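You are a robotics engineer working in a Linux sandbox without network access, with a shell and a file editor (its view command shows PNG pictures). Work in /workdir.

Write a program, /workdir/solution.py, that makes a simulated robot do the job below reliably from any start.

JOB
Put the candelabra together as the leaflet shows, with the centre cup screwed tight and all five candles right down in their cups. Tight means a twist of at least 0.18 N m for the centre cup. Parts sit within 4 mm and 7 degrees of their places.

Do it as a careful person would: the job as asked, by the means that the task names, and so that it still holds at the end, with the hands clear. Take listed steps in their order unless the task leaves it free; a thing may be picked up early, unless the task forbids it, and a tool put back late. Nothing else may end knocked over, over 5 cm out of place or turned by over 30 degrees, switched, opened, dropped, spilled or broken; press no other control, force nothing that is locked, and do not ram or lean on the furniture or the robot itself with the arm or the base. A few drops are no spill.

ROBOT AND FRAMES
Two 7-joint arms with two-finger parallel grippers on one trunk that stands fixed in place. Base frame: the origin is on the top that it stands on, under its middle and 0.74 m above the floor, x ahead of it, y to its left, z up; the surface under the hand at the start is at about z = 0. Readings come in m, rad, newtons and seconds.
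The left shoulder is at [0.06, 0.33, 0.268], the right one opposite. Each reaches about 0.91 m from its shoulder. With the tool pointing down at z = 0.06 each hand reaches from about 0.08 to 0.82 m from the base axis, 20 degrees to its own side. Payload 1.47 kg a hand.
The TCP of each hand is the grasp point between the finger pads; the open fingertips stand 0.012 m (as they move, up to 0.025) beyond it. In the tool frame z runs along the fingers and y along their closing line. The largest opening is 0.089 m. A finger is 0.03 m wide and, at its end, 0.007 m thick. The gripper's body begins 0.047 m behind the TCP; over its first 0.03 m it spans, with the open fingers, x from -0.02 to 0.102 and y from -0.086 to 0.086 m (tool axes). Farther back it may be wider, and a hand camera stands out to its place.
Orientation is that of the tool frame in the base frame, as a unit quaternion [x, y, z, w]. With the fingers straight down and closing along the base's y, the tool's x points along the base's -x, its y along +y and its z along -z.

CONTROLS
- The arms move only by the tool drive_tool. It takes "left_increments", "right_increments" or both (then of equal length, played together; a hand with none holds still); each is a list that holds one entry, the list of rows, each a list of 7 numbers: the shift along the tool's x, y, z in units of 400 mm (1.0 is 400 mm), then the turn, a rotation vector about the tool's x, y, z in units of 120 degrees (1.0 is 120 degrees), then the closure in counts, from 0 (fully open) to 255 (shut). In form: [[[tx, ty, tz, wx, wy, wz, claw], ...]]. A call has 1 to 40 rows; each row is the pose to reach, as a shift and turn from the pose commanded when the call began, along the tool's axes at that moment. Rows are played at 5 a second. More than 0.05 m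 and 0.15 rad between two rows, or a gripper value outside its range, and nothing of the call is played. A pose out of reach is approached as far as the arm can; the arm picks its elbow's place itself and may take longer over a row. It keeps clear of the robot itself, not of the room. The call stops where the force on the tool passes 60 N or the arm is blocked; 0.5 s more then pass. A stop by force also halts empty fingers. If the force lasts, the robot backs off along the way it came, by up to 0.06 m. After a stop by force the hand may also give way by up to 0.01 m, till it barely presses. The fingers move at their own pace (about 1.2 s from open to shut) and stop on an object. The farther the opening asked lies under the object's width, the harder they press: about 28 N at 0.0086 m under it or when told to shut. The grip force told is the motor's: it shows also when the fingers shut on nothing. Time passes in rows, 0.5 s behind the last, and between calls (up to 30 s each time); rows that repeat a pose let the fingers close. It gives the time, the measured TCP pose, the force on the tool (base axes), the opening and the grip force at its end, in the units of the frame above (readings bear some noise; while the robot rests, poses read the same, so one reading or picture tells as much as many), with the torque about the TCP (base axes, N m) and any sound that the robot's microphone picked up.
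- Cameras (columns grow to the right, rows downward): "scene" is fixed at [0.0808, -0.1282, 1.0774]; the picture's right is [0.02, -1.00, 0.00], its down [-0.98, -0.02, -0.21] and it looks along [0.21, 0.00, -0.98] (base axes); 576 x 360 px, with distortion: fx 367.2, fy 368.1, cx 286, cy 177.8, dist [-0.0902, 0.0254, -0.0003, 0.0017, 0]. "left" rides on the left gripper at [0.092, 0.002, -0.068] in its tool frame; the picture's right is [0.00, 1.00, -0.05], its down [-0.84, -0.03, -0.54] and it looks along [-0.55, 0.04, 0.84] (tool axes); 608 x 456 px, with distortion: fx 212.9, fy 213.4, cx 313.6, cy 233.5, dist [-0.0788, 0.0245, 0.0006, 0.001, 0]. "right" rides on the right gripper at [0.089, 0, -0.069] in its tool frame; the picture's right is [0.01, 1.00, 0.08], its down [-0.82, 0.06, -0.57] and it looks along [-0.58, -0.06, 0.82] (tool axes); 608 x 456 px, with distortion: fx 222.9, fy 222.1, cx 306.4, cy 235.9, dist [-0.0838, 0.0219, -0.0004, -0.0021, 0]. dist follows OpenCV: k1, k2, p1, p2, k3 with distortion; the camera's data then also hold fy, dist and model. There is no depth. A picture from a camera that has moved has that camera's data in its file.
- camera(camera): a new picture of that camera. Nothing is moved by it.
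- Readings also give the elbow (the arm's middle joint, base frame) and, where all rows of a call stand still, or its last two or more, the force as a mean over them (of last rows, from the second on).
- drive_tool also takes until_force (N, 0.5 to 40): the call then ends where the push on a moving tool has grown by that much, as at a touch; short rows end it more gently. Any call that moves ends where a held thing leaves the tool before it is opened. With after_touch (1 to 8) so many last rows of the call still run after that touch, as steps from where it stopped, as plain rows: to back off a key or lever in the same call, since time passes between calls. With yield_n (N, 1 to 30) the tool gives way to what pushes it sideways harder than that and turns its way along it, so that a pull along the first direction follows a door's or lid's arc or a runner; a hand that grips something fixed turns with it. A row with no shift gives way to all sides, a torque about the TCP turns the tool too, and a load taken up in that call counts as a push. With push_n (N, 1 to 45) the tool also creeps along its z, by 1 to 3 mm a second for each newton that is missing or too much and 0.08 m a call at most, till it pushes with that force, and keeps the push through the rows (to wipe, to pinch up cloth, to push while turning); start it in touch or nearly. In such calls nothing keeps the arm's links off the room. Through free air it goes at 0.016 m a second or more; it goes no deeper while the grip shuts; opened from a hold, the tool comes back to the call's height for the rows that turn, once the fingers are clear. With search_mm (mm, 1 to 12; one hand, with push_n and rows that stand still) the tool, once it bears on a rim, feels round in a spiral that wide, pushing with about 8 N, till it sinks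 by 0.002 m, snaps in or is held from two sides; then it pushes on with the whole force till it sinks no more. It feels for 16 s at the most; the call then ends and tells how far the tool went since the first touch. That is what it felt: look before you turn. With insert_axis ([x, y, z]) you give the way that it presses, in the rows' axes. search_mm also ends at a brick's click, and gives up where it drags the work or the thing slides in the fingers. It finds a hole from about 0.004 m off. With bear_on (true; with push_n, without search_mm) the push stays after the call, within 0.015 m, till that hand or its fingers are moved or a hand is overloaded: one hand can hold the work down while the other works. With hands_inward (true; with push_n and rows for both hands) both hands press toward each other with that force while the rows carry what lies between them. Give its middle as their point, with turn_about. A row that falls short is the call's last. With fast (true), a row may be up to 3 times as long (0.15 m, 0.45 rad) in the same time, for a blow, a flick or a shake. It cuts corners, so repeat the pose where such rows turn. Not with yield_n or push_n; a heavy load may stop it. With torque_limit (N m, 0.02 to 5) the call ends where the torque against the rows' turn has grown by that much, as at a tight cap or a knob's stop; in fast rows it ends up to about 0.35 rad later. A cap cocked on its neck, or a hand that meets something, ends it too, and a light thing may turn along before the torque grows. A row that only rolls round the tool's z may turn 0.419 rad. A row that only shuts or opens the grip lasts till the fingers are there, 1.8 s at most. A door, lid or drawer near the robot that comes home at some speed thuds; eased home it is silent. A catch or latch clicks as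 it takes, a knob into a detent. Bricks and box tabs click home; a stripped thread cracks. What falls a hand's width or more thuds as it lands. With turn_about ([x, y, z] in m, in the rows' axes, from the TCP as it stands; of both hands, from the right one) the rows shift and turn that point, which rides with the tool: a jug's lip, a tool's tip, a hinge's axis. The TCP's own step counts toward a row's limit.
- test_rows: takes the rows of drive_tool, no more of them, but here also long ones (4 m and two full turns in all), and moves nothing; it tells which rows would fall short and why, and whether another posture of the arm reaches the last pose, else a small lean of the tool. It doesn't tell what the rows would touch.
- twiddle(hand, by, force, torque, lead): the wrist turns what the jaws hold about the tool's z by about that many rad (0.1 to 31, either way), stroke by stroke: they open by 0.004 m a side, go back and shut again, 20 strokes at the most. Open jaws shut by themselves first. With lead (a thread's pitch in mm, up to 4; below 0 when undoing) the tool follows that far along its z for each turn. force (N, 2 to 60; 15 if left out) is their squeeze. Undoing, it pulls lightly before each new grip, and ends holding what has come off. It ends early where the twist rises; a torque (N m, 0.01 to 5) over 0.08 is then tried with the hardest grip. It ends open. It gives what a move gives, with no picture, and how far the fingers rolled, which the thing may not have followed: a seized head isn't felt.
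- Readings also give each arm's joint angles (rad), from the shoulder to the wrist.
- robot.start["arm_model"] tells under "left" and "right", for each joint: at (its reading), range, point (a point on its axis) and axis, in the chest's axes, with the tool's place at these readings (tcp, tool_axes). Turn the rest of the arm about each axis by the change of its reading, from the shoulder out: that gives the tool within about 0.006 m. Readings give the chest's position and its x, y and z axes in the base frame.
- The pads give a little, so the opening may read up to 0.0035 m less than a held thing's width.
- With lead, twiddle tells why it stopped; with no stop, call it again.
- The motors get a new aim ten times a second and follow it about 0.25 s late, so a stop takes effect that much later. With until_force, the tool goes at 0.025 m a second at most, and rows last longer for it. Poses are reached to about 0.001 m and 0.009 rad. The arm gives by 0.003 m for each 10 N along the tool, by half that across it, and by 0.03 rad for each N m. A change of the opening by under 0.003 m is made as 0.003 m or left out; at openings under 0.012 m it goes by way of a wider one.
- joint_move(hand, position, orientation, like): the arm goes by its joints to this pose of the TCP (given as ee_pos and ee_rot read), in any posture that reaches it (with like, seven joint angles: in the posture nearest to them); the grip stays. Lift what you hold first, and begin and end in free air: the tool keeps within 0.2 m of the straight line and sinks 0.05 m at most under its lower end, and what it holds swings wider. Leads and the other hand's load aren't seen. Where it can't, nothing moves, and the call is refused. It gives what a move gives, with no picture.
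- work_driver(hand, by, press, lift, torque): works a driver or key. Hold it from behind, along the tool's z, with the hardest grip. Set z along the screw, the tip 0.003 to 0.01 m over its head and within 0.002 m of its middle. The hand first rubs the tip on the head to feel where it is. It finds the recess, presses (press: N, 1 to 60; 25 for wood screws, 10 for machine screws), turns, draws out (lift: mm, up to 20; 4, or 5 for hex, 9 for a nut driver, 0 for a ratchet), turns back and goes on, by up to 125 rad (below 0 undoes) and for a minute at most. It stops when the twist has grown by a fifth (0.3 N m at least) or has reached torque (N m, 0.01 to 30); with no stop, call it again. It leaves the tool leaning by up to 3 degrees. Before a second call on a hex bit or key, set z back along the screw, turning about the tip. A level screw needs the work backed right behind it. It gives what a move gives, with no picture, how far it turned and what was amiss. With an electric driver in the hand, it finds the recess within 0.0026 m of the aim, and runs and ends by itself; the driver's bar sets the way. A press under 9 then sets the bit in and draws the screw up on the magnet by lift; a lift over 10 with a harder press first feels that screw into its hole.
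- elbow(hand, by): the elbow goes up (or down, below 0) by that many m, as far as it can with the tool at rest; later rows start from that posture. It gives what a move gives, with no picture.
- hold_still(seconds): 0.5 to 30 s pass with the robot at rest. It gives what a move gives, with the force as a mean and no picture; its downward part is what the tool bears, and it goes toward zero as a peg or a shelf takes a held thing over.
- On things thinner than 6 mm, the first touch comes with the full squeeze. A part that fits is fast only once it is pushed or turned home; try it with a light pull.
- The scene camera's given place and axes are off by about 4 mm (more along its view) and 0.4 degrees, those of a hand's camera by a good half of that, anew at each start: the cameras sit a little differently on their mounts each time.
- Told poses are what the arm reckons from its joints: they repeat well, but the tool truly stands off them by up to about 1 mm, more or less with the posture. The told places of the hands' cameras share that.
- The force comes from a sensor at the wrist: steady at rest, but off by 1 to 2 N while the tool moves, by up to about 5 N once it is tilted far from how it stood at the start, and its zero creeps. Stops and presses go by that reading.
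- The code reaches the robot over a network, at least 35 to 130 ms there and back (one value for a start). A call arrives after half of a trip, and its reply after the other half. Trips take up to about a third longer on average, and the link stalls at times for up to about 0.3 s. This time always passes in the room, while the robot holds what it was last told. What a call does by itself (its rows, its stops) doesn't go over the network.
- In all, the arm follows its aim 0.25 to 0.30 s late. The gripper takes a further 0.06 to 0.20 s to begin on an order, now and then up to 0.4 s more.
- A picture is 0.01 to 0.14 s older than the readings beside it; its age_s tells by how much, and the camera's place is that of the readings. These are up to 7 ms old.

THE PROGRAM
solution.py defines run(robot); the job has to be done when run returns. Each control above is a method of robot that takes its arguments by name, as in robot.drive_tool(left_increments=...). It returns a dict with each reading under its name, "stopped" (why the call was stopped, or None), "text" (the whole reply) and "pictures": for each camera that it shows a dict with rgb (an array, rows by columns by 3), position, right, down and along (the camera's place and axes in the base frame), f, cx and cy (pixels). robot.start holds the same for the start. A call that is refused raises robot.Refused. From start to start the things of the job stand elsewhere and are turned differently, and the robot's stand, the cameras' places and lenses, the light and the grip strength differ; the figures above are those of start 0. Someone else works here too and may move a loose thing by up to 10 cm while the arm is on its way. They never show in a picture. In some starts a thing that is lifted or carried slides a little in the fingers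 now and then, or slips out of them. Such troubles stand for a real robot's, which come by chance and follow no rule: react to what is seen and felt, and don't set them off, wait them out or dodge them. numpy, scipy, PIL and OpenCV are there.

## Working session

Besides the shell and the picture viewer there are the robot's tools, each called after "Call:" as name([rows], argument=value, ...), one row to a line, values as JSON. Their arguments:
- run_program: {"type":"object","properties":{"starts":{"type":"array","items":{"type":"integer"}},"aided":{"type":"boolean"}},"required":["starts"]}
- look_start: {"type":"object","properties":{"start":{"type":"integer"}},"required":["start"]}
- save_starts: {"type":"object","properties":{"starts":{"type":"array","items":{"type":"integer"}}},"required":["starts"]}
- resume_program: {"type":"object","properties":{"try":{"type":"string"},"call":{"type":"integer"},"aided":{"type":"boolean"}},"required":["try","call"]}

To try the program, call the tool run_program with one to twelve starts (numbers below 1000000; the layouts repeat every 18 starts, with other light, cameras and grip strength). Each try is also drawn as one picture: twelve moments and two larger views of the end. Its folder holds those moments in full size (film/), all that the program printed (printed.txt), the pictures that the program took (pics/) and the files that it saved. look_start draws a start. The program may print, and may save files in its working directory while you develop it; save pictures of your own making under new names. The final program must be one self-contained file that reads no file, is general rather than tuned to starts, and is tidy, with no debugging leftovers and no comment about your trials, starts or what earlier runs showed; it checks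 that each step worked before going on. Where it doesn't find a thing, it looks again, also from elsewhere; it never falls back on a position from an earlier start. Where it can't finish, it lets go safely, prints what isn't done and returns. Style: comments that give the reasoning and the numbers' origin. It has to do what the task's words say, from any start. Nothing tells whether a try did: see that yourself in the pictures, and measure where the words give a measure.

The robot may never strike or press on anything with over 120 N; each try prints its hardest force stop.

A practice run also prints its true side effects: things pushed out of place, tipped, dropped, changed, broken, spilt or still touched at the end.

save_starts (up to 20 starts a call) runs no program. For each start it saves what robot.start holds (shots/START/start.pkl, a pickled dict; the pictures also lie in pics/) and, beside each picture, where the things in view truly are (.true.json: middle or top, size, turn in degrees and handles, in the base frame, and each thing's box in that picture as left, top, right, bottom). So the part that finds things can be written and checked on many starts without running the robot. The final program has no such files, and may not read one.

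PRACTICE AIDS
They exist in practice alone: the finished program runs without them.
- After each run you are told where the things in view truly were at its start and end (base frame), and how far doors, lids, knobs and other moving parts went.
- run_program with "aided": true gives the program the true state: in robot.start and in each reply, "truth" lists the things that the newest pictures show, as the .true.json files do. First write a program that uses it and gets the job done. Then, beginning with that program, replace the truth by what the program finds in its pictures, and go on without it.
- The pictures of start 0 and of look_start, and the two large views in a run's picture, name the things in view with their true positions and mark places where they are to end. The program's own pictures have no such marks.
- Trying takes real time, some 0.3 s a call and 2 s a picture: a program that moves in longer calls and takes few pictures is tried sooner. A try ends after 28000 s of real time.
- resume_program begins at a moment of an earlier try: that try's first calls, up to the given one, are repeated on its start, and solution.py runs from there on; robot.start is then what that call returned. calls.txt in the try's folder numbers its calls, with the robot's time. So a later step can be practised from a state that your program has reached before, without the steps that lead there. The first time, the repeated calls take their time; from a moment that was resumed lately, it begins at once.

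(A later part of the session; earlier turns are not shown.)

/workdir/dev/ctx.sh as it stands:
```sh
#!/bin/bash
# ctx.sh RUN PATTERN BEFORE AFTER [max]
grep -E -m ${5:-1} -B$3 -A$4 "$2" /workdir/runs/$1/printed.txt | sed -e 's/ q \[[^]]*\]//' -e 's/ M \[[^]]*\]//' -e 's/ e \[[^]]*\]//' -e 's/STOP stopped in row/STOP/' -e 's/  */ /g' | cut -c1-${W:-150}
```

```bash
cd /workdir && W=130 dev/ctx.sh 044_start402 'does not sit' 16 0; dev/ctx.sh 044_start402 'does not sit' 0 40 | grep '^\*' | head -5;  W=130 dev/ctx.sh 044_start403 'does not sit' 8 0; dev/ctx.sh 044_start403 'does not sit' 0 40 | grep '^\*' | head -5
```

```text
 [394] look 88 left
 [395] travel<sight_seat<insert l [504.5 65. 295.2] yaw -84.1 lean 0.2 F [-0.5 -1. 0. ] op 20.8 t 926.4 
 [396] look 89 left
* sight_held candle agree 0.79 moved [ 1.1 -0.1 -0. ] [-0.1 -0.7 -0. ] err [0.1 1.1 2.6] tilt 1.1/0 (0.1s)
* track foot 0.68 err [ 0.3 -0.6 0.6] yaw -0.8 tilt 0.0/0 (0.3s)
 [397] travel<insert<advance l [475.4 60.6 269.6] yaw -83.7 lean 0.8 F [-0.5 -0.9 -0.2] op 20.8 t 929.3 
 [398] feel<lower<insert l [475.5 60.6 246.6] yaw -83.7 lean 0.8 F [-0.9 -0.8 -0.9] op 20.8 t 933.4 STOP 18 (left hand): the force
 [399] press<lower<insert l [476. 60.7 231.2] yaw -83.8 lean 0.9 F [-2.8 0.6 7.9] op 20.8 t 938.8 
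 [400] press<lower<insert l [475.9 60.4 231.2] yaw -83.8 lean 1.1 F [-2.7 -0.3 8. ] op 20.8 t 944.2 
 [401] press<lower<insert l [475.5 60.6 231.3] yaw -83.8 lean 1.0 F [-1.4 -1. 2.6] op 20.8 t 946.4 
* lower candle True calls 4 off(tool) [-0.3 0.2 -1.9] (0.0s)
 [402] open_to<let_go<advance l [475.6 60.7 230.5] yaw -83.8 lean 0.9 F [-0.5 -0.8 0.6] op 41.6 t 947.8 
 [403] move<let_go<advance l [475.3 60.2 300.1] yaw -83.8 lean 0.9 F [-0.6 -0.3 0.3] op 41.6 t 949.4 
 [404] look 90 left
* track foot 0.69 err [ 0.3 -0.5 0.6] yaw -0.7 tilt 0.0/0 (0.1s)
* gauge candle rise 3.4 agree 0.64 err [0.3 0.9 3.5] tilt 0.3/1 (0.4s)
 TROUBLE the candle does not sit in its place [snap 14]
* ==== recover candle after call 404 [snap 15]
* track foot 0.61 err [ 0.6 -0.7 0.6] yaw -0.7 tilt 0.0/0 (0.3s)
* track foot 0.62 err [ 0.6 -0.5 0.6] yaw -0.7 tilt 0.0/0 (0.5s)
* gauge candle rise 0.4 agree 0.62 err [ 0.4 -0.2 0.1] tilt 1.2/1 (1.3s)
* ==== advance candle after call 416 [snap 16]
 [535] press<lower<insert r [219.3 150.4 235.2] yaw -90.2 lean 1.5 F [-2.7 -2.1 8.5] op 20.9 t 1269.1 
 [536] press<lower<insert r [219.4 150.3 235.3] yaw -90.3 lean 1.6 F [-1.6 -0.2 0.7] op 20.9 t 1271.4 
* lower candle True calls 4 off(tool) [-0.1 0.3 -1. ] (0.0s)
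 [537] open_to<let_go<advance r [219.4 150.3 235.2] yaw -90.3 lean 1.6 F [-1.4 0.2 0.2] op 41.8 t 1272.8 
 [538] move<let_go<advance r [218.8 148.6 305.2] yaw -90.3 lean 1.6 F [-1.7 0.3 0. ] op 41.8 t 1274.5 
 [539] look 110 right
* track foot 0.69 err [-0.2 0.8 1. ] yaw 2.9 tilt 0.0/0 (0.2s)
* gauge candle rise 2.9 agree 0.63 err [0. 1.9 4.4] tilt 0.0/1 (0.5s)
 TROUBLE the candle does not sit in its place [snap 26]
* ==== recover candle after call 539 [snap 27]
* track foot 0.60 err [-0. 0.5 1. ] yaw 2.9 tilt 0.0/0 (0.3s)
* track foot 0.62 err [0.2 0.5 1. ] yaw 2.9 tilt 0.0/0 (0.5s)
* gauge candle rise -2.1 agree 0.64 err [0.4 0. 1.5] tilt 1.5/1 (1.3s)
* ==== advance candle after call 554 [snap 28]
```

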